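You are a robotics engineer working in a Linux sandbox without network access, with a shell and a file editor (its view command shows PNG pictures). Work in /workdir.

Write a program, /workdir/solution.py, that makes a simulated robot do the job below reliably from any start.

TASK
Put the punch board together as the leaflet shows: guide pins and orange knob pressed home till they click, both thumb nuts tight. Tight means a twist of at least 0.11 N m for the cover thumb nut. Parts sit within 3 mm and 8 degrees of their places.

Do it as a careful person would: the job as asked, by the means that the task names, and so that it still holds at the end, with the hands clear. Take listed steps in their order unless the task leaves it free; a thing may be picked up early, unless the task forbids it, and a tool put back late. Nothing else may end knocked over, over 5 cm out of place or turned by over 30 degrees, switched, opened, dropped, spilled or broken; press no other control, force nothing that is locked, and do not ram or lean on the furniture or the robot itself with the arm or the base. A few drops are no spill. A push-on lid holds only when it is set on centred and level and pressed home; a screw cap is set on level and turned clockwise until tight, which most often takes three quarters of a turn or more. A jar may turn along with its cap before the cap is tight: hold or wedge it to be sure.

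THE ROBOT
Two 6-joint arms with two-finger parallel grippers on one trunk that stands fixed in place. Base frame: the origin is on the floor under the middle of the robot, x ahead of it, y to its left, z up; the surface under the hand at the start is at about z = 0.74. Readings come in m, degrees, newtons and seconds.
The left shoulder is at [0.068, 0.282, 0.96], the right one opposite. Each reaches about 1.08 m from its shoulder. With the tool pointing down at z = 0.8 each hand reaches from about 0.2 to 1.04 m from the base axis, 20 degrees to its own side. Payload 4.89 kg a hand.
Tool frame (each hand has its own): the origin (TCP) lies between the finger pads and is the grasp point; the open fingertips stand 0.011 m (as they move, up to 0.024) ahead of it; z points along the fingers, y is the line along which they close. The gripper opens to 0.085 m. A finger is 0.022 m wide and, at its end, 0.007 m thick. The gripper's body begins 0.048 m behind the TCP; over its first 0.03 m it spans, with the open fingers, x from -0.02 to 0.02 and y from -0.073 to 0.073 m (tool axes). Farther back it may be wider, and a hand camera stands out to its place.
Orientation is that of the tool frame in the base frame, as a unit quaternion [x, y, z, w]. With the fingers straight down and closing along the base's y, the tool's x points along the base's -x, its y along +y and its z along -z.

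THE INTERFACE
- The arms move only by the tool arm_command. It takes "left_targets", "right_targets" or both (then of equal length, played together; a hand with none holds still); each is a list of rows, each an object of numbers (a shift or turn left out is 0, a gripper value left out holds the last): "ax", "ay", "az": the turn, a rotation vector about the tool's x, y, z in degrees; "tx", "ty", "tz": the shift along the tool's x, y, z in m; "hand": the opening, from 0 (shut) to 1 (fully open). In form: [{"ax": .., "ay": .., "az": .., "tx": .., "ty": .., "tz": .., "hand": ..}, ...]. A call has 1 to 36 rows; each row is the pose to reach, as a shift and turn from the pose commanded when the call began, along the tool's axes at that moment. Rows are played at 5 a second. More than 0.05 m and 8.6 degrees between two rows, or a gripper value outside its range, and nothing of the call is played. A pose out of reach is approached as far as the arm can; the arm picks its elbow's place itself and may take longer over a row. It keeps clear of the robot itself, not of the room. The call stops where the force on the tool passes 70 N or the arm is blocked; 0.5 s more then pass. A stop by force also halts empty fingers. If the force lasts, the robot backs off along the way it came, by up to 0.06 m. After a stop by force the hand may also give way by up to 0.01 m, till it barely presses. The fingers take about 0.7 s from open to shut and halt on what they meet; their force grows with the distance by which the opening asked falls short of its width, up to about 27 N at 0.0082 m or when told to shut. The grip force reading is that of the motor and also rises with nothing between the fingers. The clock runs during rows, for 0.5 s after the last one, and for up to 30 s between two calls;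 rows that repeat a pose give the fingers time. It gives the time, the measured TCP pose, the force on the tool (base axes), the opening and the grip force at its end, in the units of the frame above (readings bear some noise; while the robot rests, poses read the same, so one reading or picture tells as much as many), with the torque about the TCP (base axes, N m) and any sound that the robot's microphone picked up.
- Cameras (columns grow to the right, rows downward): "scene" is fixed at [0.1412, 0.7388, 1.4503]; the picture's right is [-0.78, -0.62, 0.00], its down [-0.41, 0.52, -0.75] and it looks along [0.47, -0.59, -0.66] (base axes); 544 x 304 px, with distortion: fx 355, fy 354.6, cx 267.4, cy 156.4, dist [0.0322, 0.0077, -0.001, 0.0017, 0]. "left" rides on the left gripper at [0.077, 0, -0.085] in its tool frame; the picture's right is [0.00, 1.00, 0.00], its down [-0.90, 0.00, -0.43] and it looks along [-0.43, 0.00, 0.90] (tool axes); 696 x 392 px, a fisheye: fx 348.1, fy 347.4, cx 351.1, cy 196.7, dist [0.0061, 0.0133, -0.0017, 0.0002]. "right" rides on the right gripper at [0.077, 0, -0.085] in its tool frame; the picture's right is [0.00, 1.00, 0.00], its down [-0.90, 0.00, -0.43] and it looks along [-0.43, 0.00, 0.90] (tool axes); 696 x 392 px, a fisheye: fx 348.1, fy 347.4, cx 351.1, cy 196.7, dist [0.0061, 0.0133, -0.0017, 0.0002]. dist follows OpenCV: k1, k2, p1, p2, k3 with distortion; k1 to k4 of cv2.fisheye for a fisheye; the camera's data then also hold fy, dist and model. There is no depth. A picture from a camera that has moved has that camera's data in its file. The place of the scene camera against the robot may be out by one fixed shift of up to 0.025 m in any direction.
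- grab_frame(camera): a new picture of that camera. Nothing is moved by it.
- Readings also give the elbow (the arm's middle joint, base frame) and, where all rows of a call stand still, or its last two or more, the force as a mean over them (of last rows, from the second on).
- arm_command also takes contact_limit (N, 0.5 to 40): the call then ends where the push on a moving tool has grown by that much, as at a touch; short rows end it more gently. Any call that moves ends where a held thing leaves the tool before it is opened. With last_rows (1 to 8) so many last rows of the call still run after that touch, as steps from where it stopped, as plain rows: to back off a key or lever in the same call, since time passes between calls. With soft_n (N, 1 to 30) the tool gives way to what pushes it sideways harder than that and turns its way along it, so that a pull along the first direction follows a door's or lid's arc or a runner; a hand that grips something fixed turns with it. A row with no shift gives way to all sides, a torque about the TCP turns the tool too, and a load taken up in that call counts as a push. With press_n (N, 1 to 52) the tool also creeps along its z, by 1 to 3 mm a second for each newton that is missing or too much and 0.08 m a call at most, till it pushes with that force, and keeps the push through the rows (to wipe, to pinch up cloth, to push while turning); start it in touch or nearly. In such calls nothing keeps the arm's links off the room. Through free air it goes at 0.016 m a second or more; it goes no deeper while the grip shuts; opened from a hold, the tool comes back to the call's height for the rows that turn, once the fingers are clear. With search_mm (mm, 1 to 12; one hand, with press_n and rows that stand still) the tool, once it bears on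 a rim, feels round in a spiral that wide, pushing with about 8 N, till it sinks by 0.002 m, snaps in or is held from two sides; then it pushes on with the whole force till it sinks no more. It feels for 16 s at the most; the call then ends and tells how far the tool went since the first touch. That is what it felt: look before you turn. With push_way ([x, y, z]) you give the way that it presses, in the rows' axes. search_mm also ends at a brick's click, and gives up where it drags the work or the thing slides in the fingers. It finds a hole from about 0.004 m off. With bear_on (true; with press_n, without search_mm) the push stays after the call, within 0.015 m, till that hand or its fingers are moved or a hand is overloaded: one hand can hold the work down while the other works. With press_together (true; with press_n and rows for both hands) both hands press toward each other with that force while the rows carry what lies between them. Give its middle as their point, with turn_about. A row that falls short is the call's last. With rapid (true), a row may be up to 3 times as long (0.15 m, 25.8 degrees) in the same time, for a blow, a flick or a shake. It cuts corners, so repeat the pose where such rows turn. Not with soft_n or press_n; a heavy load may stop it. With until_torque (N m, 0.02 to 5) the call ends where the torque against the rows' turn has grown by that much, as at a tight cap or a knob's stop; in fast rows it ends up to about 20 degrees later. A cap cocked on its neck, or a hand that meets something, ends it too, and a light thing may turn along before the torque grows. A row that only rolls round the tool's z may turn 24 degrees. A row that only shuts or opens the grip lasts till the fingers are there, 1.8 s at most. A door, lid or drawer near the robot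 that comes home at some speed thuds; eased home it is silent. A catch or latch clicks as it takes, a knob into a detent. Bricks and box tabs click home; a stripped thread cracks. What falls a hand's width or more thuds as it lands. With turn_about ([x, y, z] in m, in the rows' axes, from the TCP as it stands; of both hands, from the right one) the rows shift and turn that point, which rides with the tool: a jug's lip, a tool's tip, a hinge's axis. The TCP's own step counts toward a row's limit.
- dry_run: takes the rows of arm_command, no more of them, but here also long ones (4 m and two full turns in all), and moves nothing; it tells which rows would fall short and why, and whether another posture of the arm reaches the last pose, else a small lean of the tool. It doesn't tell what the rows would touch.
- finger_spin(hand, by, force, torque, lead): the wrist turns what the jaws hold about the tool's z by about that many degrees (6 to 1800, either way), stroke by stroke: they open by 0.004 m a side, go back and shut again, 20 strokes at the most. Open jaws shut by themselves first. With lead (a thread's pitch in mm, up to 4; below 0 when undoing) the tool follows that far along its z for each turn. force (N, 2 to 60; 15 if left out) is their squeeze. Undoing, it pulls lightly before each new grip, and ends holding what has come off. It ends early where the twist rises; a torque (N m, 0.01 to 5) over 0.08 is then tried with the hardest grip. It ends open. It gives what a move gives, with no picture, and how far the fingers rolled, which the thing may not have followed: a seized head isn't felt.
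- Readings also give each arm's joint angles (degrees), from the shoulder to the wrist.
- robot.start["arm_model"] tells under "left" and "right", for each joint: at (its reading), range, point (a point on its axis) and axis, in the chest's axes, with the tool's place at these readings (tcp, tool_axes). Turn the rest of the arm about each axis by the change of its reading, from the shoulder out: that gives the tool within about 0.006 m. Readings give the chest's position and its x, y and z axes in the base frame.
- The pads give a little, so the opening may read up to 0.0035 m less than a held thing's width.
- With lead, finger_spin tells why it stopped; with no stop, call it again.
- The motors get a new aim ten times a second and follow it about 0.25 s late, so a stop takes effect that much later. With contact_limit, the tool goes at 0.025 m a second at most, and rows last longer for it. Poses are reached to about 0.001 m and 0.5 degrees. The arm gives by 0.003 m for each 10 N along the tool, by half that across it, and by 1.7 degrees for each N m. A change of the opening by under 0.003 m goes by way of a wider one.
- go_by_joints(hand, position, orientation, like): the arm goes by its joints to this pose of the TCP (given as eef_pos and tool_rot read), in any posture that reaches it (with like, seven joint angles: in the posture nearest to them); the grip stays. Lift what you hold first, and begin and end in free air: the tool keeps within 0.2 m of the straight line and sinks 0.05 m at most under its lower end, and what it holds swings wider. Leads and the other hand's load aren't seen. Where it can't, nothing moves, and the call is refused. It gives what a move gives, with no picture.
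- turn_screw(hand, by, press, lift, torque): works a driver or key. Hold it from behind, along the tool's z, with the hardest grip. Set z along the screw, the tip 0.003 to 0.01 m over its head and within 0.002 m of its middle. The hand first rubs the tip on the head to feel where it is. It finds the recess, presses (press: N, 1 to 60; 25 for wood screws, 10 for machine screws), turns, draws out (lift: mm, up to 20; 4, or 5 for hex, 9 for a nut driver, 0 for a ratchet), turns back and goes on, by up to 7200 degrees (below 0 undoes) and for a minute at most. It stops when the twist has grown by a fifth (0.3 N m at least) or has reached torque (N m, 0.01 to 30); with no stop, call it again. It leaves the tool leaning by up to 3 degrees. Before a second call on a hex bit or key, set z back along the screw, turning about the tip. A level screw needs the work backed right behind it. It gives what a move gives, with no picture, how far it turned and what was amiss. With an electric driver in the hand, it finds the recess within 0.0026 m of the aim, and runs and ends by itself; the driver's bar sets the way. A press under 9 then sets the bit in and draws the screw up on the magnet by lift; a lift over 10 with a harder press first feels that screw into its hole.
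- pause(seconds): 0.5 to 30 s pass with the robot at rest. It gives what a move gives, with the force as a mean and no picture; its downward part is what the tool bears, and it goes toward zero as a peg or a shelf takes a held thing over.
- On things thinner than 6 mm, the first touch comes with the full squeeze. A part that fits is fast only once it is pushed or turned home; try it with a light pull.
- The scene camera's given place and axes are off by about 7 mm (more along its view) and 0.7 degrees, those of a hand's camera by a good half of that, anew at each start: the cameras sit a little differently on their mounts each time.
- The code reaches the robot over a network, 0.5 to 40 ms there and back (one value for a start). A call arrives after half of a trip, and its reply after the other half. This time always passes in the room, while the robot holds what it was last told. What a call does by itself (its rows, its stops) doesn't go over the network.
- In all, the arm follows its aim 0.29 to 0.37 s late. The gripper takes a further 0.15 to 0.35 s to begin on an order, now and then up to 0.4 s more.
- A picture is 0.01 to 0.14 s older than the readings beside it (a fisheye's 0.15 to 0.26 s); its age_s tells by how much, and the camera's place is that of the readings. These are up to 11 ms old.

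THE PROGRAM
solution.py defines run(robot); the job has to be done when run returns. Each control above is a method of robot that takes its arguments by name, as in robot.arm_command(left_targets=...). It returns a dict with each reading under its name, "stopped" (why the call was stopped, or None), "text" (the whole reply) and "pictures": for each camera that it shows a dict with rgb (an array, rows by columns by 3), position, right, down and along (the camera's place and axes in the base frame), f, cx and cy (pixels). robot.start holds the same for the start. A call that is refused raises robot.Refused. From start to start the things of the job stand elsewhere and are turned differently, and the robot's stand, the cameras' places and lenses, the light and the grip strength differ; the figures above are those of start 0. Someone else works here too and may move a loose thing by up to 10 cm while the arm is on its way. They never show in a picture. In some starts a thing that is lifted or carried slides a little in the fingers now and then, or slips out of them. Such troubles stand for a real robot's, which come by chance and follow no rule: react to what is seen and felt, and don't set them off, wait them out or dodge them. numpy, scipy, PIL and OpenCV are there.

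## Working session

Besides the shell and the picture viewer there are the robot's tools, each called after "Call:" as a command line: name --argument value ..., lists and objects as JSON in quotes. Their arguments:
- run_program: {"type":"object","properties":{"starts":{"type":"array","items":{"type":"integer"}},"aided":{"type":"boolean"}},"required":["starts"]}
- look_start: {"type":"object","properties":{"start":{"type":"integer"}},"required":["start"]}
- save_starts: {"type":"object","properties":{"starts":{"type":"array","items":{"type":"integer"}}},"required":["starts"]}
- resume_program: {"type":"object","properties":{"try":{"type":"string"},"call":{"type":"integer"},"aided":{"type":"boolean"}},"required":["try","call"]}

Start 0 reads:
t: 0.0
left_eef_pos: [0.6385, 0.3189, 1.0753]
left_tool_rot: [0.0, 1.0, 0.0, 0.0]
left_force: [-0.5, 0.7, -0.3]
left_moment: [0.04, -0.02, 0.01]
left_width: 0.085
left_grip_force: 0.0
left_joint angles: [-3.3, 11.5, 0.0, 87.2, 98.7, 90.0, -3.3]
left_elbow: [0.1441, 0.4172, 1.3756]
right_eef_pos: [0.5671, -0.2106, 0.9885]
right_tool_rot: [0.0, 1.0, 0.0, 0.0]
right_force: [-0.4, -0.3, 0.0]
right_moment: [-0.01, 0.03, -0.04]
right_width: 0.0851
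right_grip_force: 0.1
right_joint angles: [8.3, 9.4, 0.0, 103.0, 112.3, 90.0, 8.3]
right_elbow: [0.1262, -0.4026, 1.3805]
chest position: [0.0001, 0.0002, 0.96]
chest axes: [[1.0, 0.0, 0.0], [0.0, 1.0, 0.0], [0.0, 0.0, 1.0]]
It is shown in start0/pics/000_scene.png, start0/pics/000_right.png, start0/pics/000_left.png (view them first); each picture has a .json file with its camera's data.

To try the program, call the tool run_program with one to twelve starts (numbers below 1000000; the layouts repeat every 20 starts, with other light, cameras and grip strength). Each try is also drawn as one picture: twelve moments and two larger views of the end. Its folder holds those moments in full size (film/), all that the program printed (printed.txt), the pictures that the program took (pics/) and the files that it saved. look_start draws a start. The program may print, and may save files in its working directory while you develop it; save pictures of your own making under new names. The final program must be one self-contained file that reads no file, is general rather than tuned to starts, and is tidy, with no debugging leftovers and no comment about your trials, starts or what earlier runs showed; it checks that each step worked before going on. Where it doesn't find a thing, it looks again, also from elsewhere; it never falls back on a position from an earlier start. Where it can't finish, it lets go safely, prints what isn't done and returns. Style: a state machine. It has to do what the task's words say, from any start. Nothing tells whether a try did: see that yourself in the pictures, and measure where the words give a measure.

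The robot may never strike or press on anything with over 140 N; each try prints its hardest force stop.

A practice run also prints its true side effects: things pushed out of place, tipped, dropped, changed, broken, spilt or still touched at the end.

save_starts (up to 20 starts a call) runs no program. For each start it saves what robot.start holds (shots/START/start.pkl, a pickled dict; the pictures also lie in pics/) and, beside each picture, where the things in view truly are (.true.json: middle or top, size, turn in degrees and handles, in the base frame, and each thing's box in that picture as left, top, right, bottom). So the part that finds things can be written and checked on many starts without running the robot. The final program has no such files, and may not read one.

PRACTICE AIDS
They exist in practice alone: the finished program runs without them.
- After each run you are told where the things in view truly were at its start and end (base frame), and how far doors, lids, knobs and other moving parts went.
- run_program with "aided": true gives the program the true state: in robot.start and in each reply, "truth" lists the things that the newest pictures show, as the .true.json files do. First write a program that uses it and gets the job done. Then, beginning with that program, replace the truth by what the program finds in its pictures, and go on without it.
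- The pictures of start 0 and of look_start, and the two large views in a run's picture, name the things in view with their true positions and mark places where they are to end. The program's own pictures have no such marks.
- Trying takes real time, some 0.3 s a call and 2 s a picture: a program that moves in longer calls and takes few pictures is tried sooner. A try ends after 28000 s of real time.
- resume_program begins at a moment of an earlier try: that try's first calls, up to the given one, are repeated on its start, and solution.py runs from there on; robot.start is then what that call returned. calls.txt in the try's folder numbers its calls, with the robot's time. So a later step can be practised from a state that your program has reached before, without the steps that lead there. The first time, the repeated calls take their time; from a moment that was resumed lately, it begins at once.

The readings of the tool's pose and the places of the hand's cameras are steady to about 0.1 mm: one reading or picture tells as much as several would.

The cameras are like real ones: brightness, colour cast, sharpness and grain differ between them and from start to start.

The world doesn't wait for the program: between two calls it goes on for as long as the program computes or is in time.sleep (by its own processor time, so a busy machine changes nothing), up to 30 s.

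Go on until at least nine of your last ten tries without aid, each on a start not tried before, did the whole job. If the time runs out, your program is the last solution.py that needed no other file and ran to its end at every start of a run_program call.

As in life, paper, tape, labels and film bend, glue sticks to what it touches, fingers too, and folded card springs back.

```bash
cd /workdir; ls -laR . | head -50; cat start0/pics/*.json
```

```text
.:
total 16
drwxr-xr-x  4 agent agent 4096 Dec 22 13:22 .
drwxr-xr-x 22 root  root  4096 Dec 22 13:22 ..
drwxr-xr-x  2 agent agent 4096 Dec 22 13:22 pics
drwxr-xr-x  3 agent agent 4096 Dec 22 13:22 start0

./pics:
total 8
drwxr-xr-x 2 agent agent 4096 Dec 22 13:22 .
drwxr-xr-x 4 agent agent 4096 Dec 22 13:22 ..

./start0:
total 12
drwxr-xr-x 3 agent agent 4096 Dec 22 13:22 .
drwxr-xr-x 4 agent agent 4096 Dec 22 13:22 ..
drwxr-xr-x 2 agent agent 4096 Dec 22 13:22 pics

./start0/pics:
total 892
drwxr-xr-x 2 agent agent   4096 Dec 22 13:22 .
drwxr-xr-x 3 agent agent   4096 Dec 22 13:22 ..
-rw-r--r-- 1 agent agent    269 Jan  1  1970 000_left.json
-rw-r--r-- 1 agent agent 333093 Jan  1  1970 000_left.png
-rw-r--r-- 1 agent agent    272 Jan  1  1970 000_right.json
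-rw-r--r-- 1 agent agent 321349 Jan  1  1970 000_right.png
-rw-r--r-- 1 agent agent    274 Jan  1  1970 000_scene.json
-rw-r--r-- 1 agent agent 233163 Jan  1  1970 000_scene.png
{"position": [0.5626, 0.3188, 1.1591], "right": [-0.0002, 1.0, 0.0003], "down": [0.9026, -0.0, 0.4305], "along": [0.4305, 0.0004, -0.9026], "f": 348.1, "cx": 351.1, "cy": 196.7, "fy": 347.4, "dist": [0.0061, 0.0133, -0.0017, 0.0002], "model": "fisheye", "age_s": 0.157}{"position": [0.4899, -0.2115, 1.074], "right": [-0.0001, 1.0, 0.0012], "down": [0.9026, -0.0004, 0.4305], "along": [0.4305, 0.0011, -0.9026], "f": 348.1, "cx": 351.1, "cy": 196.7, "fy": 347.4, "dist": [0.0061, 0.0133, -0.0017, 0.0002], "model": "fisheye", "age_s": 0.217}{"position": [0.1412, 0.7388, 1.4503], "right": [-0.784, -0.6208, 0.0], "down": [-0.4093, 0.5169, -0.7519], "along": [0.4668, -0.5895, -0.6593], "f": 355.0, "cx": 267.4, "cy": 156.4, "fy": 354.6, "dist": [0.0322, 0.0077, -0.001, 0.0017, 0], "model": "radial", "age_s": 0.12}
```

View /workdir/start0/pics/000_scene.png

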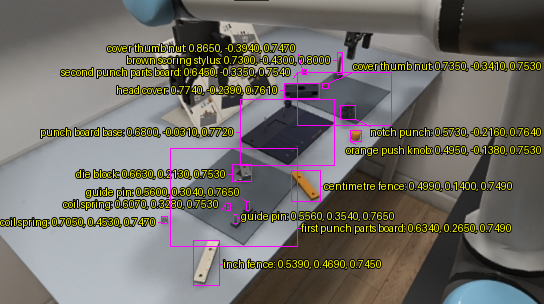

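View /workdir/start0/pics/000_right.png

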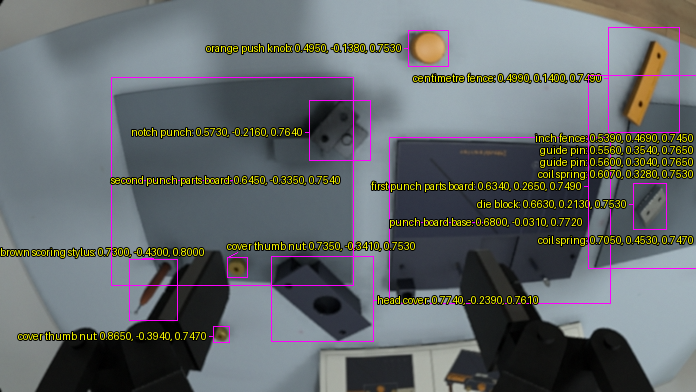

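View /workdir/start0/pics/000_left.png

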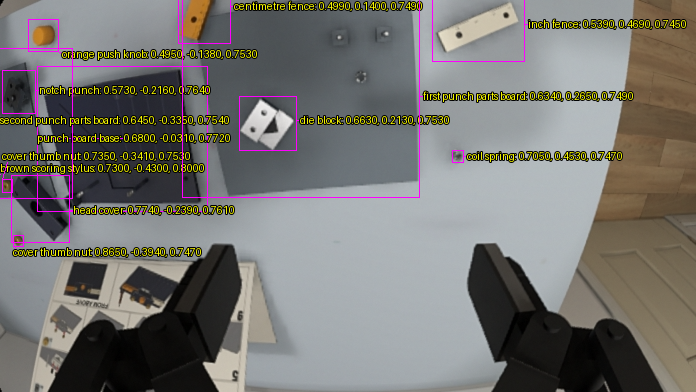

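Call:
save_starts --starts '[0,1,2,3,4,5,6,7,8,9,10,11,12,13,14,15,16,17,18,19]'

```text
shots/0: start.pkl, pics/000_scene.true.json, pics/000_right.true.json, pics/000_left.true.json
shots/1: start.pkl, pics/000_scene.true.json, pics/000_right.true.json, pics/000_left.true.json
shots/2: start.pkl, pics/000_scene.true.json, pics/000_right.true.json, pics/000_left.true.json
shots/3: start.pkl, pics/000_scene.true.json, pics/000_right.true.json, pics/000_left.true.json
shots/4: start.pkl, pics/000_scene.true.json, pics/000_right.true.json, pics/000_left.true.json
shots/5: start.pkl, pics/000_scene.true.json, pics/000_right.true.json, pics/000_left.true.json
shots/6: start.pkl, pics/000_scene.true.json, pics/000_right.true.json, pics/000_left.true.json
shots/7: start.pkl, pics/000_scene.true.json, pics/000_right.true.json, pics/000_left.true.json
shots/8: start.pkl, pics/000_scene.true.json, pics/000_right.true.json, pics/000_left.true.json
shots/9: start.pkl, pics/000_scene.true.json, pics/000_right.true.json, pics/000_left.true.json
shots/10: start.pkl, pics/000_scene.true.json, pics/000_right.true.json, pics/000_left.true.json
shots/11: start.pkl, pics/000_scene.true.json, pics/000_right.true.json, pics/000_left.true.json
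shots/12: start.pkl, pics/000_scene.true.json, pics/000_right.true.json, pics/000_left.true.json
shots/13: start.pkl, pics/000_scene.true.json, pics/000_right.true.json, pics/000_left.true.json
shots/14: start.pkl, pics/000_scene.true.json, pics/000_right.true.json, pics/000_left.true.json
shots/15: start.pkl, pics/000_scene.true.json, pics/000_right.true.json, pics/000_left.true.json
shots/16: start.pkl, pics/000_scene.true.json, pics/000_right.true.json, pics/000_left.true.json
shots/17: start.pkl, pics/000_scene.true.json, pics/000_right.true.json, pics/000_left.true.json
shots/18: start.pkl, pics/000_scene.true.json, pics/000_right.true.json, pics/000_left.true.json
shots/19: start.pkl, pics/000_scene.true.json, pics/000_right.true.json, pics/000_left.true.json
```

Call:
look_start --start 1

```text
t: 0.0
left_eef_pos: [0.6275, 0.2933, 0.9925]
left_tool_rot: [0.0, 1.0, 0.0, 0.0]
left_force: [-0.8, -0.7, 0.0]
left_moment: [0.02, 0.02, 0.01]
left_width: 0.0851
left_grip_force: 0.0
left_joint angles: [-0.8, 13.5, 0.0, 97.3, 110.7, 90.0, -0.7]
left_elbow: [0.1571, 0.416, 1.3704]
right_eef_pos: [0.544, -0.2827, 1.043]
right_tool_rot: [0.0, 1.0, 0.0, 0.0]
right_force: [-0.4, -0.1, 1.0]
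right_moment: [0.02, 0.02, 0.02]
right_width: 0.0853
right_grip_force: 0.0
right_joint angles: [0.4, 0.8, 0.0, 104.0, 104.7, 90.0, 0.4]
right_elbow: [0.0664, -0.4134, 1.3861]
chest position: [0.0003, 0.0001, 0.9601]
chest axes: [[1.0, 0.0, 0.0], [0.0, 1.0, 0.0], [0.0, 0.0, 1.0]]
pictures: runs/002_start1/pics/000_scene.png, runs/002_start1/pics/000_right.png, runs/002_start1/pics/000_left.png
```

```bash
cd /workdir; cat shots/0/pics/000_scene.true.json; echo; python3 -c "
import pickle
d=pickle.load(open('shots/0/start.pkl','rb'))
for k,v in d.items():
    if k=='pictures':
        for c,p in v.items():
            print(c,{a:(b.shape if hasattr(b,'shape') and a=='rgb' else b) for a,b in p.items()})
    else: print(k,v)
"; nproc; free -g; python3 -c "import cv2,scipy,numpy;print(cv2.__version__,scipy.__version__,numpy.__version__)"; pip list 2>/dev/null; which gcc g++ cc
```

```text
{"time_s": 0.0, "things": [{"name": "punch board base", "centre": [0.68, -0.031, 0.772], "size": [0.26, 0.188, 0.064], "yaw": -90.0, "tilt": 0, "foot_top_z": [0.74, 0.804], "box": [240, 99, 334, 165]}, {"name": "die block", "centre": [0.663, 0.213, 0.753], "size": [0.048, 0.048, 0.015], "yaw": 142.0, "tilt": 0, "foot_top_z": [0.746, 0.761], "box": [232, 164, 251, 181]}, {"name": "coil spring", "centre": [0.607, 0.328, 0.753], "size": [0.012, 0.012, 0.014], "yaw": -4.0, "tilt": 0, "foot_top_z": [0.746, 0.76], "box": [225, 203, 230, 210]}, {"name": "inch fence", "centre": [0.539, 0.469, 0.745], "size": [0.103, 0.026, 0.01], "yaw": -62.0, "tilt": 0, "foot_top_z": [0.74, 0.75], "box": [193, 240, 219, 285]}, {"name": "coil spring", "centre": [0.705, 0.453, 0.747], "size": [0.012, 0.012, 0.014], "yaw": -80.0, "tilt": 0, "foot_top_z": [0.74, 0.754], "box": [161, 216, 167, 223]}, {"name": "centimetre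 fence", "centre": [0.499, 0.14, 0.749], "size": [0.103, 0.026, 0.01], "yaw": 158.0, "tilt": 5, "foot_top_z": [0.74, 0.758], "box": [291, 170, 320, 201]}, {"name": "notch punch", "centre": [0.573, -0.216, 0.764], "size": [0.044, 0.039, 0.036], "yaw": 139.0, "tilt": 0, "foot_top_z": [0.746, 0.782], "box": [340, 105, 355, 119]}, {"name": "head cover", "centre": [0.774, -0.239, 0.761], "size": [0.124, 0.052, 0.034], "yaw": -144.0, "tilt": 3, "foot_top_z": [0.74, 0.781], "box": [284, 83, 319, 98]}, {"name": "brown scoring stylus", "centre": [0.73, -0.43, 0.8], "size": [0.012, 0.012, 0.107], "yaw": -90.0, "tilt": 0, "foot_top_z": [0.746, 0.853], "box": [337, 52, 342, 74]}, {"name": "guide pin", "centre": [0.556, 0.354, 0.765], "size": [0.006, 0.006, 0.038], "yaw": -85.0, "tilt": 0, "foot_top_z": [0.746, 0.784], "box": [233, 214, 237, 223]}, {"name": "guide pin", "centre": [0.56, 0.304, 0.765], "size": [0.006, 0.006, 0.038], "yaw": -85.0, "tilt": 0, "foot_top_z": [0.746, 0.784], "box": [246, 201, 249, 210]}, {"name": "cover thumb nut", "centre": [0.865, -0.394, 0.747], "size": [0.022, 0.022, 0.014], "yaw": -51.0, "tilt": 0, "foot_top_z": [0.74, 0.754], "box": [302, 69, 306, 74]}, {"name": "cover thumb nut", "centre": [0.735, -0.341, 0.753], "size": [0.022, 0.022, 0.014], "yaw": -86.0, "tilt": 0, "foot_top_z": [0.746, 0.76], "box": [322, 83, 328, 88]}, {"name": "orange push knob", "centre": [0.495, -0.138, 0.753], "size": [0.03, 0.03, 0.026], "yaw": -40.0, "tilt": 0, "foot_top_z": [0.74, 0.766], "box": [350, 130, 361, 141]}, {"name": "second punch parts board", "centre": [0.645, -0.335, 0.754], "size": [0.26, 0.24, 0.028], "yaw": -90.0, "tilt": 0, "foot_top_z": [0.74, 0.768], "box": [297, 72, 391, 125]}, {"name": "first punch parts board", "centre": [0.634, 0.265, 0.749], "size":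 [0.26, 0.24, 0.018], "yaw": -85.0, "tilt": 0, "foot_top_z": [0.74, 0.758], "box": [170, 148, 297, 246]}]}
stopped None
text t: 0.0
left_eef_pos: [0.6385, 0.3189, 1.0753]
left_tool_rot: [0.0, 1.0, 0.0, 0.0]
left_force: [-0.5, 0.7, -0.3]
left_moment: [0.04, -0.02, 0.01]
left_width: 0.085
left_grip_force: 0.0
left_joint angles: [-3.3, 11.5, 0.0, 87.2, 98.7, 90.0, -3.3]
left_elbow: [0.1441, 0.4172, 1.3756]
right_eef_pos: [0.5671, -0.2106, 0.9885]
right_tool_rot: [0.0, 1.0, 0.0, 0.0]
right_force: [-0.4, -0.3, 0.0]
right_moment: [-0.01, 0.03, -0.04]
right_width: 0.0851
right_grip_force: 0.1
right_joint angles: [8.3, 9.4, 0.0, 103.0, 112.3, 90.0, 8.3]
right_elbow: [0.1262, -0.4026, 1.3805]
chest position: [0.0001, 0.0002, 0.96]
chest axes: [[1.0, 0.0, 0.0], [0.0, 1.0, 0.0], [0.0, 0.0, 1.0]]
t 0.0
left_eef_pos [0.6385, 0.3189, 1.0753]
left_tool_rot [0.0, 1.0, 0.0, 0.0]
left_force [-0.5, 0.7, -0.3]
left_moment [0.04, -0.02, 0.01]
left_width 0.085
left_grip_force 0.0
left_joint angles [-3.3, 11.5, 0.0, 87.2, 98.7, 90.0, -3.3]
left_elbow [0.1441, 0.4172, 1.3756]
right_eef_pos [0.5671, -0.2106, 0.9885]
right_tool_rot [0.0, 1.0, 0.0, 0.0]
right_force [-0.4, -0.3, 0.0]
right_moment [-0.01, 0.03, -0.04]
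right_width 0.0851
right_grip_force 0.1
right_joint angles [8.3, 9.4, 0.0, 103.0, 112.3, 90.0, 8.3]
right_elbow [0.1262, -0.4026, 1.3805]
chest position [0.0001, 0.0002, 0.96]
chest axes [[1.0, 0.0, 0.0], [0.0, 1.0, 0.0], [0.0, 0.0, 1.0]]
scene {'position': array([0.1412, 0.7388, 1.4503]), 'right': array([-0.784 , -0.6208,  0.    ]), 'down': array([-0.4093,  0.5169, -0.7519]), 'along': array([ 0.4668, -0.5895, -0.6593]), 'f': 355.0, 'cx': 267.4, 'cy': 156.4, 'fy': 354.6, 'dist': array([ 0.0322,  0.0077, -0.001 ,  0.0017,  0.    ]), 'model': 'radial', 'age_s': 0.12, 'rgb': (304, 544, 3)}
right {'position': array([ 0.4899, -0.2115,  1.074 ]), 'right': array([-1.0e-04,  1.0e+00,  1.2e-03]), 'down': array([ 9.026e-01, -4.000e-04,  4.305e-01]), 'along': array([ 0.4305,  0.0011, -0.9026]), 'f': 348.1, 'cx': 351.1, 'cy': 196.7, 'fy': 347.4, 'dist': array([ 0.0061,  0.0133, -0.0017,  0.0002]), 'model': 'fisheye', 'age_s': 0.217, 'rgb': (392, 696, 3)}
left {'position': array([0.5626, 0.3188, 1.1591]), 'right': array([-2.e-04,  1.e+00,  3.e-04]), 'down': array([ 0.9026, -0.    ,  0.4305]), 'along': array([ 4.305e-01,  4.000e-04, -9.026e-01]), 'f': 348.1, 'cx': 351.1, 'cy': 196.7, 'fy': 347.4, 'dist': array([ 0.0061,  0.0133, -0.0017,  0.0002]), 'model': 'fisheye', 'age_s': 0.157, 'rgb': (392, 696, 3)}
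arm_model {'left': {'at': [-3.3, 11.46, 0.0, 87.24, 98.72, 89.98, -3.29], 'range': [[-170.0, 170.0], [-95.0, 112.0], [0.0, 0.0], [2.0, 164.0], [-66.0, 273.0], [-170.0, 170.0], [-175.0, 175.0]], 'point': [[0.06, 0.42, 0.0], [0.068, 0.2822, 0.0], [0.068, 0.2822, 0.0], [0.1447, 0.4179, 0.4165], [0.5315, 0.4402, 0.3572], [0.5388, 0.3134, 0.3572], [0.6387, 0.3191, 0.2573]], 'axis': [[0.0, 0.0, -1.0], [-0.0576, 0.9983, 0.0], [0.0, 0.0, 0.0], [-0.0576, 0.9983, 0.0], [0.0576, -0.9983, 0.0], [0.9983, 0.0576, 0.0003], [-0.0003, 0.0003, 1.0]], 'slides': [False, False, False, False, False, False, False], 'tcp': [0.6387, 0.3191, 0.1152], 'tool_axes': [[-1.0, -0.0002, -0.0003], [-0.0002, 1.0, -0.0003], [0.0003, -0.0003, -1.0]]}, 'right': {'at': [8.29, 9.37, 0.0, 102.95, 112.33, 90.0, 8.28], 'range': [[-170.0, 170.0], [-95.0, 112.0], [0.0, 0.0], [2.0, 164.0], [-66.0, 273.0], [-170.0, 170.0], [-175.0, 175.0]], 'point': [[0.06, -0.42, 0.0], [0.0401, -0.2834, 0.0], [0.0401, -0.2834, 0.0], [0.1275, -0.4031, 0.4193], [0.4863, -0.3508, 0.2704], [0.468, -0.2251, 0.2704], [0.567, -0.2107, 0.1704]], 'axis': [[0.0, 0.0, 1.0], [-0.1442, 0.9896, 0.0], [0.0, 0.0, 0.0], [-0.1442, 0.9896, 0.0], [0.1442, -0.9896, 0.0], [-0.9896, -0.1442, -0.0001], [0.0001, 0.0001, -1.0]], 'slides': [False, False, False, False, False, False, False], 'tcp': [0.567, -0.2107, 0.0284], 'tool_axes': [[-1.0, -0.0001, -0.0001], [-0.0001, 1.0, 0.0001], [0.0001, 0.0001, -1.0]]}}
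2
               total        used        free      shared  buff/cache   available
Mem:               3           0           3           0           0           3
Swap:              0           0           0
4.12.0 1.16.1 2.3.5which: no gcc in (/usr/local/sbin:/usr/local/bin:/usr/sbin:/usr/bin:/sbin:/bin)
which: no g++ in (/usr/local/sbin:/usr/local/bin:/usr/sbin:/usr/bin:/sbin:/bin)
which: no cc in (/usr/local/sbin:/usr/local/bin:/usr/sbin:/usr/bin:/sbin:/bin)
```

View /workdir/runs/002_start1/pics/000_scene.png

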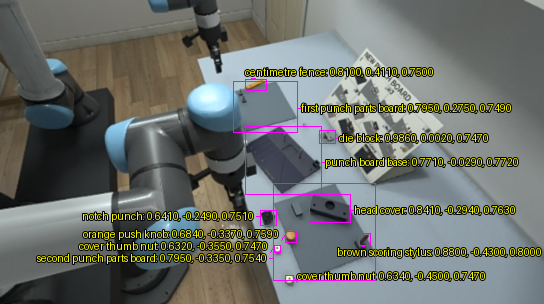

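View /workdir/runs/002_start1/pics/000_left.png

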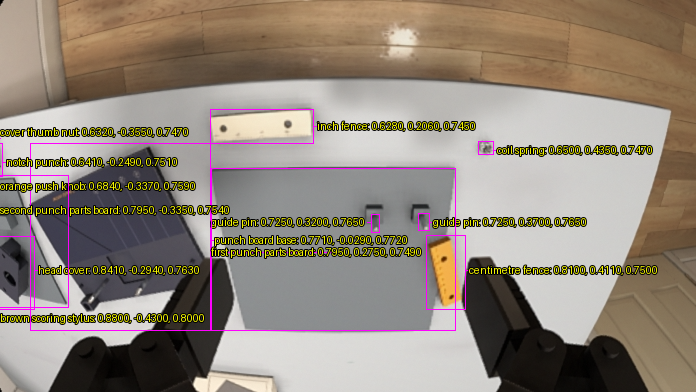

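View /workdir/runs/002_start1/pics/000_right.png

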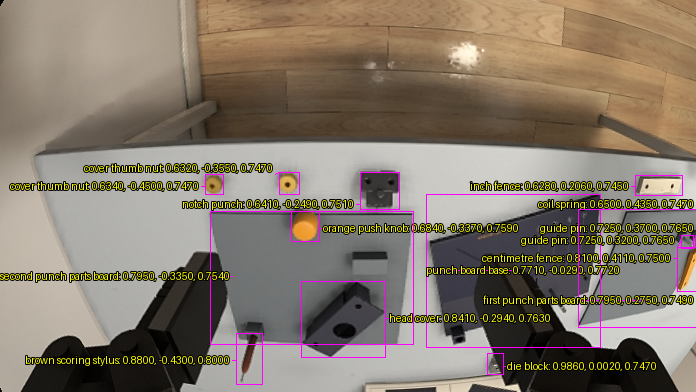

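```bash
cd /workdir; mkdir -p dev tmp; cat > dev/truth.py <<'E'
import json,pickle,numpy as np
def truth(s):
    T={}
    for c in ['scene','left','right']:
        for t in json.load(open(f'/workdir/shots/{s}/pics/000_{c}.true.json'))['things']:
            k=(t['name'],tuple(t.get('centre',t.get('top',[]))))
            T.setdefault(k,dict(t,seen=[]))['seen'].append(c[0])
    return [T[k] for k in sorted(T)]
if __name__=='__main__':
    for s in range(20):
        d=pickle.load(open(f'/workdir/shots/{s}/start.pkl','rb'))
        print('==',s,d['pictures']['scene']['position'],d['pictures']['left']['rgb'].shape,d['pictures']['left']['f'],d['pictures']['right']['f'],d['pictures']['left']['model'],d['chest position'])
        print('  '+'; '.join(f"{t['name'].replace('punch parts ','').replace('punch board ','').replace('brown scoring ','').replace('cover thumb ','').replace('orange push ','')} {t['centre'][0]:.2f},{t['centre'][1]:.2f} y{t['yaw']:.0f}"+(f" T{t['tilt']}" if t['tilt'] else '') for t in truth(s)))
E
python3 dev/truth.py
python3 -c "
import pickle,cv2,numpy as np
ims=[cv2.resize(pickle.load(open(f'shots/{s}/start.pkl','rb'))['pictures']['scene']['rgb'],(544,304)) for s in range(12)]
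cv2.imwrite('tmp/a.png',np.vstack([np.hstack(ims[i:i+3]) for i in range(0,12,3)])[...,::-1])"
```

```text
== 0 [0.1412 0.7388 1.4503] (392, 696, 3) 348.1 348.1 fisheye [0.0001, 0.0002, 0.96]
  stylus 0.73,-0.43 y-90; centimetre fence 0.50,0.14 y158 T5; coil spring 0.61,0.33 y-4; coil spring 0.70,0.45 y-80; nut 0.73,-0.34 y-86; nut 0.86,-0.39 y-51; die block 0.66,0.21 y142; first board 0.63,0.27 y-85; guide pin 0.56,0.35 y-85; guide pin 0.56,0.30 y-85; head cover 0.77,-0.24 y-144 T3; inch fence 0.54,0.47 y-62; notch punch 0.57,-0.22 y139; knob 0.49,-0.14 y-40; base 0.68,-0.03 y-90; second board 0.65,-0.34 y-90
== 1 [ 0.5079 -0.5798  1.5999] (392, 696, 3) 348.1 348.1 fisheye [0.0003, 0.0001, 0.9601]
  stylus 0.88,-0.43 y-90; centimetre fence 0.81,0.41 y18 T10; coil spring 0.65,0.43 y-110; nut 0.63,-0.35 y22; nut 0.63,-0.45 y-131; die block 0.99,0.00 y-89; first board 0.80,0.28 y-90; guide pin 0.72,0.32 y-90; guide pin 0.72,0.37 y-90; head cover 0.84,-0.29 y142; inch fence 0.63,0.21 y92; notch punch 0.64,-0.25 y88 T36; knob 0.68,-0.34 y-74; base 0.77,-0.03 y-74; second board 0.80,-0.34 y-90
== 2 [0.2298 0.8462 1.0683] (392, 696, 3) 348.1 348.1 fisheye [-0.0, -0.0002, 0.96]
  stylus 0.76,-0.37 y-90; centimetre fence 0.87,0.31 y99; coil spring 0.65,0.32 y-131; coil spring 0.69,0.22 y37; nut 0.59,-0.42 y173 T90; nut 0.65,-0.47 y86; die block 0.53,0.41 y-2; first board 0.69,0.33 y-90; guide pin 0.62,0.37 y-90; guide pin 0.62,0.42 y-90; head cover 0.80,-0.21 y-80 T4; inch fence 0.84,0.44 y152 T4; notch punch 0.83,-0.47 y156 T36; knob 0.53,-0.09 y-174; base 0.72,0.01 y95; second board 0.68,-0.27 y-90
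== 3 [0.3687 0.9765 1.0912] (392, 696, 3) 348.1 348.1 fisheye [-0.0, -0.0002, 0.9601]
  stylus 0.82,-0.26 y-88; centimetre fence 0.80,0.31 y53; coil spring 0.63,0.23 y14; coil spring 0.67,0.28 y-54; nut 0.61,-0.12 y74; nut 0.99,-0.16 y120; die block 0.62,0.30 y-79; first board 0.74,0.42 y-90; guide pin 0.68,0.47 y-90; guide pin 0.68,0.52 y-90; head cover 0.85,-0.13 y-145 T4; inch fence 0.70,0.42 y-11; notch punch 0.64,-0.36 y39 T36; knob 0.92,-0.26 y-85; base 0.78,0.12 y-90; second board 0.73,-0.17 y-88
== 4 [0.1301 0.6978 1.0582] (392, 696, 3) 348.1 348.1 fisheye [-0.0001, -0.0, 0.9599]
  stylus 0.82,-0.43 y-91; centimetre fence 0.84,0.22 y-20; coil spring 0.62,-0.09 y42; coil spring 0.72,0.31 y136; nut 0.57,-0.32 y162; nut 0.80,-0.25 y13; die block 0.61,0.41 y-169 T9; first board 0.75,0.28 y-88; guide pin 0.68,0.37 y-88; guide pin 0.68,0.32 y-88; head cover 0.67,-0.34 y-2; inch fence 0.79,0.12 y2; notch punch 0.89,-0.28 y116 T36; knob 0.94,-0.36 y-109; base 0.79,-0.05 y-86; second board 0.73,-0.34 y-91
== 5 [0.4261 0.9351 1.1702] (392, 696, 3) 348.1 348.1 fisheye [-0.0, 0.0, 0.96]
  stylus 0.78,-0.33 y-90; centimetre fence 0.86,0.26 y-97; coil spring 0.55,0.26 y126; coil spring 0.86,0.35 y47; nut 0.71,-0.35 y1; nut 0.84,-0.10 y1; die block 0.67,0.49 y-165; first board 0.69,0.38 y-90; guide pin 0.62,0.42 y-90; guide pin 0.62,0.47 y-90; head cover 0.86,-0.24 y158 T3; inch fence 0.52,0.35 y69; notch punch 0.75,-0.42 y90 T36; knob 0.53,-0.10 y47; base 0.67,0.07 y-17; second board 0.69,-0.23 y-90
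== 6 [0.4589 1.121  1.6883] (392, 696, 3) 348.1 348.1 fisheye [-0.0001, -0.0001, 0.96]
  stylus 0.88,-0.33 y-90; centimetre fence 0.84,0.34 y92; coil spring 0.80,0.45 y73; coil spring 0.87,0.55 y84; nut 0.80,-0.12 y75; nut 0.93,-0.28 y-119; die block 0.62,0.40 y-129; first board 0.80,0.37 y-91; guide pin 0.73,0.42 y-91; guide pin 0.73,0.47 y-91; head cover 0.90,-0.14 y174 T4; inch fence 0.66,0.52 y8; notch punch 0.93,-0.01 y48 T36; knob 0.77,-0.42 y-140; base 0.77,0.07 y109; second board 0.80,-0.23 y-90
== 7 [-0.0033 -0.5977  1.1079] (392, 696, 3) 348.1 348.1 fisheye [-0.0001, 0.0001, 0.9599]
  stylus 0.77,-0.37 y-93; centimetre fence 0.56,0.25 y-129 T6; coil spring 0.60,0.03 y127; coil spring 0.75,0.44 y59; nut 0.56,-0.09 y176; nut 0.56,-0.19 y64 T37; die block 0.78,0.54 y90; first board 0.69,0.33 y-90; guide pin 0.62,0.37 y-90; guide pin 0.62,0.42 y-90; head cover 0.71,-0.22 y-111; inch fence 0.73,0.35 y127; notch punch 0.56,0.08 y165 T36; knob 0.53,-0.37 y175; base 0.74,0.04 y-85; second board 0.69,-0.27 y-93
== 8 [ 0.4342 -0.5463  1.6605] (392, 696, 3) 348.1 348.1 fisheye [-0.0, -0.0, 0.9601]
  stylus 0.88,-0.38 y-90; centimetre fence 0.81,0.38 y-117; coil spring 0.64,0.34 y-98; coil spring 0.79,0.20 y-10 T90; nut 0.86,-0.47 y116; nut 0.94,-0.29 y30; die block 0.68,0.16 y5; first board 0.81,0.34 y-91; guide pin 0.74,0.38 y-91; guide pin 0.74,0.43 y-91; head cover 0.87,-0.19 y41; inch fence 0.95,0.27 y-45 T5; notch punch 0.62,-0.41 y102 T36; knob 0.87,-0.31 y-11; base 0.78,0.01 y179; second board 0.80,-0.28 y-90
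== 9 [ 0.3516 -0.0741  1.8341] (392, 696, 3) 348.1 348.1 fisheye [-0.0, 0.0001, 0.96]
  stylus 0.78,-0.48 y-90; centimetre fence 0.56,0.36 y-41 T6; coil spring 0.52,0.13 y82; coil spring 0.65,0.22 y-42; nut 0.59,-0.18 y-111; nut 0.73,-0.48 y2; die block 0.54,-0.11 y-172; first board 0.69,0.23 y-88; head cover 0.82,-0.30 y8 T4; inch fence 0.75,0.37 y-43 T7; notch punch 0.96,-0.44 y-147 T36; knob 0.54,-0.59 y88; base 0.74,-0.06 y-86; second board 0.69,-0.39 y-90
== 10 [0.0709 0.7046 1.1471] (392, 696, 3) 348.1 348.1 fisheye [-0.0, -0.0002, 0.96]
  stylus 0.83,-0.33 y-87; centimetre fence 0.88,0.47 y65 T8; coil spring 0.74,0.18 y159; coil spring 0.92,0.29 y-99; nut 0.58,-0.31 y63; nut 0.79,-0.26 y-164; die block 0.85,0.34 y-153; first board 0.74,0.38 y-90; guide pin 0.68,0.42 y-90; guide pin 0.68,0.47 y-90; head cover 0.69,-0.43 y-89 T3; inch fence 0.68,0.35 y-23; notch punch 0.97,-0.35 y-133 T36; knob 0.93,-0.20 y15; base 0.70,0.03 y170; second board 0.74,-0.24 y-87
== 11 [0.0288 0.838  1.0881] (392, 696, 3) 348.1 348.1 fisheye [-0.0, -0.0, 0.9599]
  stylus 0.75,-0.36 y-88; centimetre fence 0.83,0.50 y-39; coil spring 0.59,0.47 y177; coil spring 0.81,0.23 y-12; nut 0.65,-0.43 y62; nut 0.91,-0.27 y45; die block 0.66,0.37 y168; first board 0.65,0.33 y-90; guide pin 0.57,0.37 y-90; guide pin 0.57,0.42 y-90; head cover 0.51,-0.18 y79 T3; inch fence 0.50,0.35 y-79; notch punch 0.60,-0.38 y-111 T36; knob 0.70,-0.24 y-35; base 0.66,0.04 y-160; second board 0.66,-0.27 y-88
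== 12 [ 0.0942 -0.6927  1.9225] (392, 696, 3) 348.1 348.1 fisheye [-0.0, 0.0, 0.96]
  stylus 0.76,-0.49 y-93; centimetre fence 0.59,0.40 y-91 T4; coil spring 0.58,0.14 y23; coil spring 0.67,0.23 y-103; nut 0.69,-0.51 y-55; nut 0.86,-0.30 y54; die block 0.73,0.14 y-15; first board 0.69,0.24 y-88; guide pin 0.62,0.33 y-88; guide pin 0.62,0.28 y-88; head cover 0.84,-0.18 y86; inch fence 0.68,0.40 y69 T4; notch punch 0.53,-0.18 y-118 T36; knob 0.54,-0.49 y-67 T13; base 0.67,-0.07 y-86; second board 0.68,-0.39 y-93
== 13 [ 0.534  -0.553   1.6197] (392, 696, 3) 348.1 348.1 fisheye [-0.0, -0.0001, 0.9601]
  stylus 0.88,-0.39 y-86; centimetre fence 0.78,0.28 y110; coil spring 0.87,0.29 y-74; coil spring 0.95,0.34 y-62; nut 0.97,-0.11 y-48; nut 1.01,-0.23 y-33; die block 0.64,0.45 y-126 T6; first board 0.80,0.34 y-86; guide pin 0.72,0.43 y-86; guide pin 0.72,0.38 y-86; head cover 0.81,-0.24 y-118; inch fence 0.64,0.31 y166 T4; notch punch 0.68,-0.10 y13 T36; knob 0.68,-0.42 y15 T20; base 0.83,0.02 y-90; second board 0.79,-0.30 y-86
== 14 [0.1549 0.6763 1.1031] (392, 696, 3) 348.1 348.1 fisheye [0.0001, -0.0, 0.96]
  stylus 0.83,-0.48 y-90; centimetre fence 0.93,0.33 y92; coil spring 0.57,0.18 y136; coil spring 0.58,0.27 y152; nut 0.63,-0.32 y-17; nut 0.78,-0.25 y24 T8; die block 0.85,0.15 y-101; first board 0.74,0.23 y-90; guide pin 0.68,0.27 y-90; guide pin 0.68,0.32 y-90; head cover 0.77,-0.42 y-177; inch fence 0.77,0.16 y86; notch punch 0.89,-0.04 y34 T36; knob 0.65,-0.58 y94; base 0.72,-0.07 y103; second board 0.74,-0.39 y-90
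== 15 [0.048  1.2331 1.2765] (392, 696, 3) 348.1 348.1 fisheye [-0.0, 0.0, 0.96]
  stylus 0.83,-0.28 y-90; centimetre fence 0.57,0.42 y114; coil spring 0.61,0.04 y-16; nut 0.63,-0.04 y-103; nut 0.63,-0.17 y50; die block 0.87,0.43 y-73 T14; first board 0.75,0.41 y-90; guide pin 0.68,0.46 y-90; guide pin 0.68,0.51 y-90; head cover 0.85,-0.18 y-35 T3; inch fence 0.84,0.62 y-44; notch punch 0.74,-0.34 y14 T36; knob 0.92,-0.06 y-75; base 0.78,0.13 y-170; second board 0.74,-0.18 y-90
== 16 [ 0.4434 -0.027   1.8622] (392, 696, 3) 348.1 348.1 fisheye [-0.0001, 0.0, 0.96]
  stylus 0.78,-0.43 y-90; centimetre fence 0.82,0.40 y54 T5; coil spring 0.67,0.21 y-177; coil spring 0.82,0.26 y75; nut 0.64,-0.33 y81; nut 0.93,-0.38 y-6; die block 0.81,0.19 y2; first board 0.70,0.27 y-99; guide pin 0.64,0.33 y-99; guide pin 0.65,0.38 y-99; head cover 0.56,-0.44 y107 T3; inch fence 0.57,0.24 y-77 T11; notch punch 0.53,-0.30 y-1 T36; knob 0.83,-0.13 y12; base 0.66,-0.04 y-98; second board 0.69,-0.34 y-90
== 17 [ 0.6054 -0.6493  1.6509] (392, 696, 3) 348.1 348.1 fisheye [-0.0001, 0.0, 0.9599]
  stylus 0.93,-0.43 y-92; centimetre fence 0.82,0.49 y55; coil spring 0.68,0.01 y-88; coil spring 0.74,0.28 y119; nut 0.89,-0.46 y27; nut 0.95,-0.40 y141; die block 0.70,0.37 y99 T9; first board 0.84,0.28 y-90; guide pin 0.78,0.32 y-90; guide pin 0.78,0.37 y-90; head cover 0.97,-0.25 y145 T6; inch fence 1.04,0.38 y-154; notch punch 0.65,-0.44 y69 T36; knob 0.68,-0.33 y-44; base 0.88,-0.02 y40; second board 0.85,-0.33 y-92
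== 18 [ 0.6346 -0.2254  1.8092] (392, 696, 3) 348.1 348.1 fisheye [0.0, 0.0002, 0.9601]
  stylus 0.88,-0.33 y-90; centimetre fence 0.64,0.42 y-110; coil spring 0.61,0.01 y-162; coil spring 0.68,0.18 y-127; nut 0.70,-0.39 y17; nut 0.80,-0.23 y-102; die block 0.67,0.28 y11 T10; first board 0.80,0.38 y-90; guide pin 0.72,0.42 y-90; guide pin 0.72,0.47 y-90; head cover 0.86,-0.12 y158; inch fence 0.74,0.57 y13; notch punch 0.76,-0.28 y0 T36; knob 0.63,0.07 y-109; base 0.82,0.09 y-90; second board 0.80,-0.23 y-90
== 19 [0.1371 0.7158 1.1342] (392, 696, 3) 348.1 348.1 fisheye [-0.0, 0.0, 0.96]
  stylus 0.83,-0.43 y-90; centimetre fence 0.87,0.29 y175 T6; coil spring 0.62,0.47 y91; coil spring 0.84,0.41 y-113; nut 0.58,-0.25 y25; nut 0.59,-0.51 y-110; die block 0.91,0.39 y-92; first board 0.74,0.28 y-90; guide pin 0.68,0.32 y-90; guide pin 0.68,0.37 y-90; head cover 0.80,-0.34 y-127; inch fence 0.66,0.27 y-164; notch punch 0.69,-0.33 y104 T36; knob 0.97,-0.40 y-21; base 0.76,-0.03 y-109; second board 0.74,-0.34 y-90
```

View /workdir/tmp/a.png

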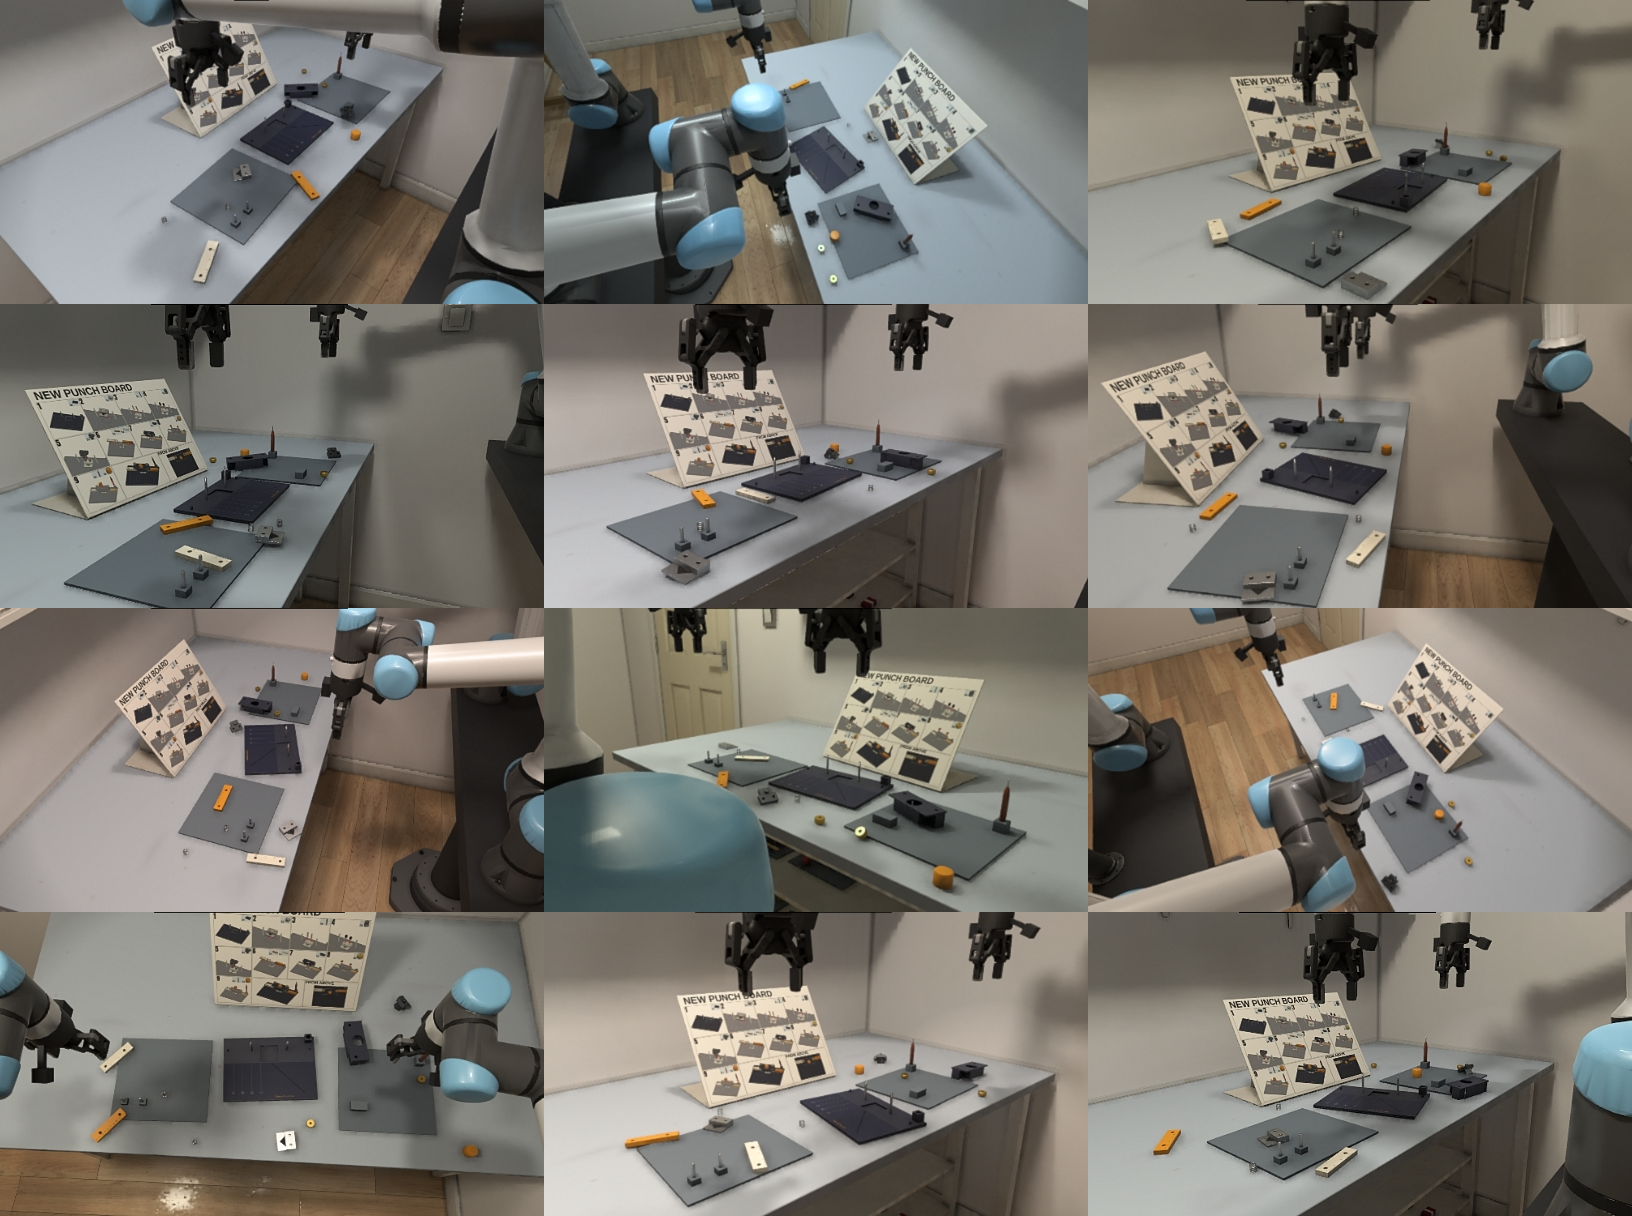

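```bash
cd /workdir; cat > dev/lib0.py <<'E'
import numpy as np, cv2, pickle, time
from scipy.spatial.transform import Rotation as Rot
from scipy.spatial.transform import Slerp
DOWN = np.diag([-1.0, 1.0, -1.0])
def rz(d): return Rot.from_euler('z', d, degrees=True).as_matrix()
def ry(d): return Rot.from_euler('y', d, degrees=True).as_matrix()
def rx(d): return Rot.from_euler('x', d, degrees=True).as_matrix()
class Cam:
    def __init__(s, p):
        s.pos=np.array(p['position'],float); R=np.array([p['right'],p['down'],p['along']],float).T
        u,_,vt=np.linalg.svd(R); s.R=u@vt
        s.f=np.array([p['f'],p.get('fy',p['f'])]); s.c=np.array([p['cx'],p['cy']]); s.k=np.array(p.get('dist',[0]*5)); s.fish=p.get('model')=='fisheye'; s.rgb=p.get('rgb')
    def proj(s,P):
        q=(np.asarray(P,float)-s.pos)@s.R
        if s.fish:
            r=np.hypot(q[...,0],q[...,1])+1e-12; t=np.arctan2(r,q[...,2]); t2=t*t; k=s.k
            d=t*(1+t2*(k[0]+t2*(k[1]+t2*(k[2]+t2*k[3]))))/r
            return q[...,:2]*d[...,None]*s.f+s.c
        x=q[...,0]/q[...,2];y=q[...,1]/q[...,2];r2=x*x+y*y;k=s.k
        d=1+r2*(k[0]+r2*(k[1]+r2*k[4]))
        return np.stack([x*d+2*k[2]*x*y+k[3]*(r2+2*x*x),y*d+k[2]*(r2+2*y*y)+2*k[3]*x*y],-1)*s.f+s.c
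    def ray(s,uv):
        m=(np.asarray(uv,float)-s.c)/s.f;k=s.k
        if s.fish:
            td=np.hypot(m[...,0],m[...,1])+1e-12;t=td.copy()
            for _ in range(10):
                t2=t*t;t=td/(1+t2*(k[0]+t2*(k[1]+t2*(k[2]+t2*k[3]))))
            q=np.concatenate([m*(np.sin(t)/td)[...,None],np.cos(t)[...,None]],-1)
        else:
            x=m[...,0].copy();y=m[...,1].copy()
            for _ in range(10):
                r2=x*x+y*y;d=1+r2*(k[0]+r2*(k[1]+r2*k[4]))
                x,y=(m[...,0]-2*k[2]*x*y-k[3]*(r2+2*x*x))/d,(m[...,1]-k[2]*(r2+2*y*y)-2*k[3]*x*y)/d
            q=np.stack([x,y,np.ones_like(x)],-1);q/=np.linalg.norm(q,axis=-1,keepdims=True)
        return q@s.R.T
    def hit(s,uv,z):
        d=s.ray(uv);return s.pos+d*((z-s.pos[2])/d[...,2])[...,None]
def tri(cams,uvs):
    A=np.zeros((3,3));b=np.zeros(3)
    for c,u in zip(cams,uvs):
        d=c.ray(u);M=np.eye(3)-np.outer(d,d);A+=M;b+=M@c.pos
    return np.linalg.solve(A,b)
CAM_P=np.array([0.077,0,-0.085]); CAM_R=np.array([[0,1,0],[-0.9026,0,-0.4305],[-0.4305,0,0.9026]]).T
class Bot:
    def __init__(s,robot):
        s.r=robot; s.last=robot.start; s.cmd={h:s.pose(h) for h in('left','right')}; s.log=[]
    def pose(s,h): return np.array(s.last[h+'_eef_pos']),Rot.from_quat(s.last[h+'_tool_rot']).as_matrix()
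    def row(s,h,p,R,hand=None):
        p0,R0=s.cmd[h]; t=R0.T@(p-p0); a=Rot.from_matrix(R0.T@R).as_rotvec(degrees=True)
        r=dict(zip(('tx','ty','tz','ax','ay','az'),map(float,(*t,*a))))
        if hand is not None: r['hand']=float(hand/0.085)
        return r
    def move(s,h,p,R=None,hand=None,step=0.04,astep=8,hold=1,**kw):
        p=np.array(p,float)
        p0,R0=s.cmd[h]
        if R is None: R=R0
        rv=Rot.from_matrix(R0.T@R).as_rotvec()
        n=int(max(1,np.ceil(np.linalg.norm(p-p0)/step),np.ceil(np.degrees(np.linalg.norm(rv))/astep)))
        poses=[(p0+(p-p0)*i/n,R0@Rot.from_rotvec(rv*i/n).as_matrix()) for i in list(range(1,n+1))+[n]*hold]
        for i in range(0,len(poses),36):
            ch=poses[i:i+36]
            s.last=s.r.arm_command(**{h+'_targets':[s.row(h,a,b,hand) for a,b in ch]},**kw)
            s.cmd[h]=ch[-1]
            if s.last['stopped'] or 'press_n' in kw:
                s.cmd[h]=s.pose(h); print('STOP',s.last['stopped']); break
        return s.last
    def snap(s,h,tag=''):
        r=s.r.grab_frame(camera=h); p=dict(r['pictures'][h]); p['tag']=tag; p['truth']=r.get('truth'); p['hand']=h
        if h!='scene': p['tcp']=s.pose(h); p['width']=s.last[h+'_width']
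        s.log.append(p); return Cam(p)
    def save(s): pickle.dump(s.log,open('log.pkl','wb'))
    def look(s,h,target,dist,yaw=0,pitch=0,off=(0,0)):
        """camera axis at target; pitch: the tool's forward tilt"""
        R=rz(yaw)@ry(-pitch)@DOWN
        d=R@CAM_R@np.array([off[0],off[1],1.0]); d/=np.linalg.norm(d)
        return s.move(h,np.array(target)-d*dist-R@CAM_P,R,hold=2)
E
python3 - <<'E'
import sys;sys.path.insert(0,'dev')
from lib0 import *
d=pickle.load(open('shots/9/start.pkl','rb'))
c=Cam(d['pictures']['scene'])
print(c.hit([213,92],.74),c.hit([358,98],.74))
d=pickle.load(open('shots/3/start.pkl','rb'))
c=Cam(d['pictures']['scene'])
a,b=c.hit([88,214],.74),c.hit([207,169],.74);print(a,b)
u=(b-a)/np.linalg.norm(b-a)
for p,q in((a,[25,76]),(b,[161,74])):
    r=c.ray(q);t=((p-c.pos)@u)/(r@u);print(c.pos+t*r)
d=pickle.load(open('shots/0/start.pkl','rb'))
c=Cam(d['pictures']['left']);print(c.hit([60,262],.74),c.hit([278,344],.74))
c=Cam(d['pictures']['right']);print(c.hit([320,349],.74))
E
```

```text
[0.94222942 0.11832023 0.74      ] [ 0.94166543 -0.31919121  0.74      ]
[1.02737558 0.36162702 0.74      ] [ 0.95686686 -0.01872696  0.74      ]
[1.1860404  0.33221428 1.02221563]
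[ 1.11584449 -0.04819769  1.0053052 ]
[ 0.90757625 -0.26352557  0.74      ] [1.0636755  0.18439686 0.74      ]
[ 0.89701123 -0.25664764  0.74      ]
```

```bash
cd /workdir; cat dev/lib0.py > solution.py; cat >> solution.py <<'E'
def run(robot):
    b=Bot(robot)
    b.move('right',[0.7,-0.1,1.0])
    o=np.array([0.942,-0.10,0.74]);up=np.array([0.5,0,0.866]);
    b.look('right',o+up*0.15,0.33,0,45,off=(0,-0.2)); b.snap('right'); print(b.last['text'])
    for v in (0.24,0.15,0.06):
        for y in (0.14,0.05,-0.05,-0.14):
            b.look('right',o+up*v+[0,y,0],0.165,0,45,off=(0,-0.2)); b.snap('right')
    print(b.last['text']); print({k:v for k,v in b.last.items() if k not in('pictures','text')}, b.last['pictures'].keys())
    b.move('right',[0.7,-0.1,1.0],DOWN)
    b.save()
E
```

```text
(no output)
```

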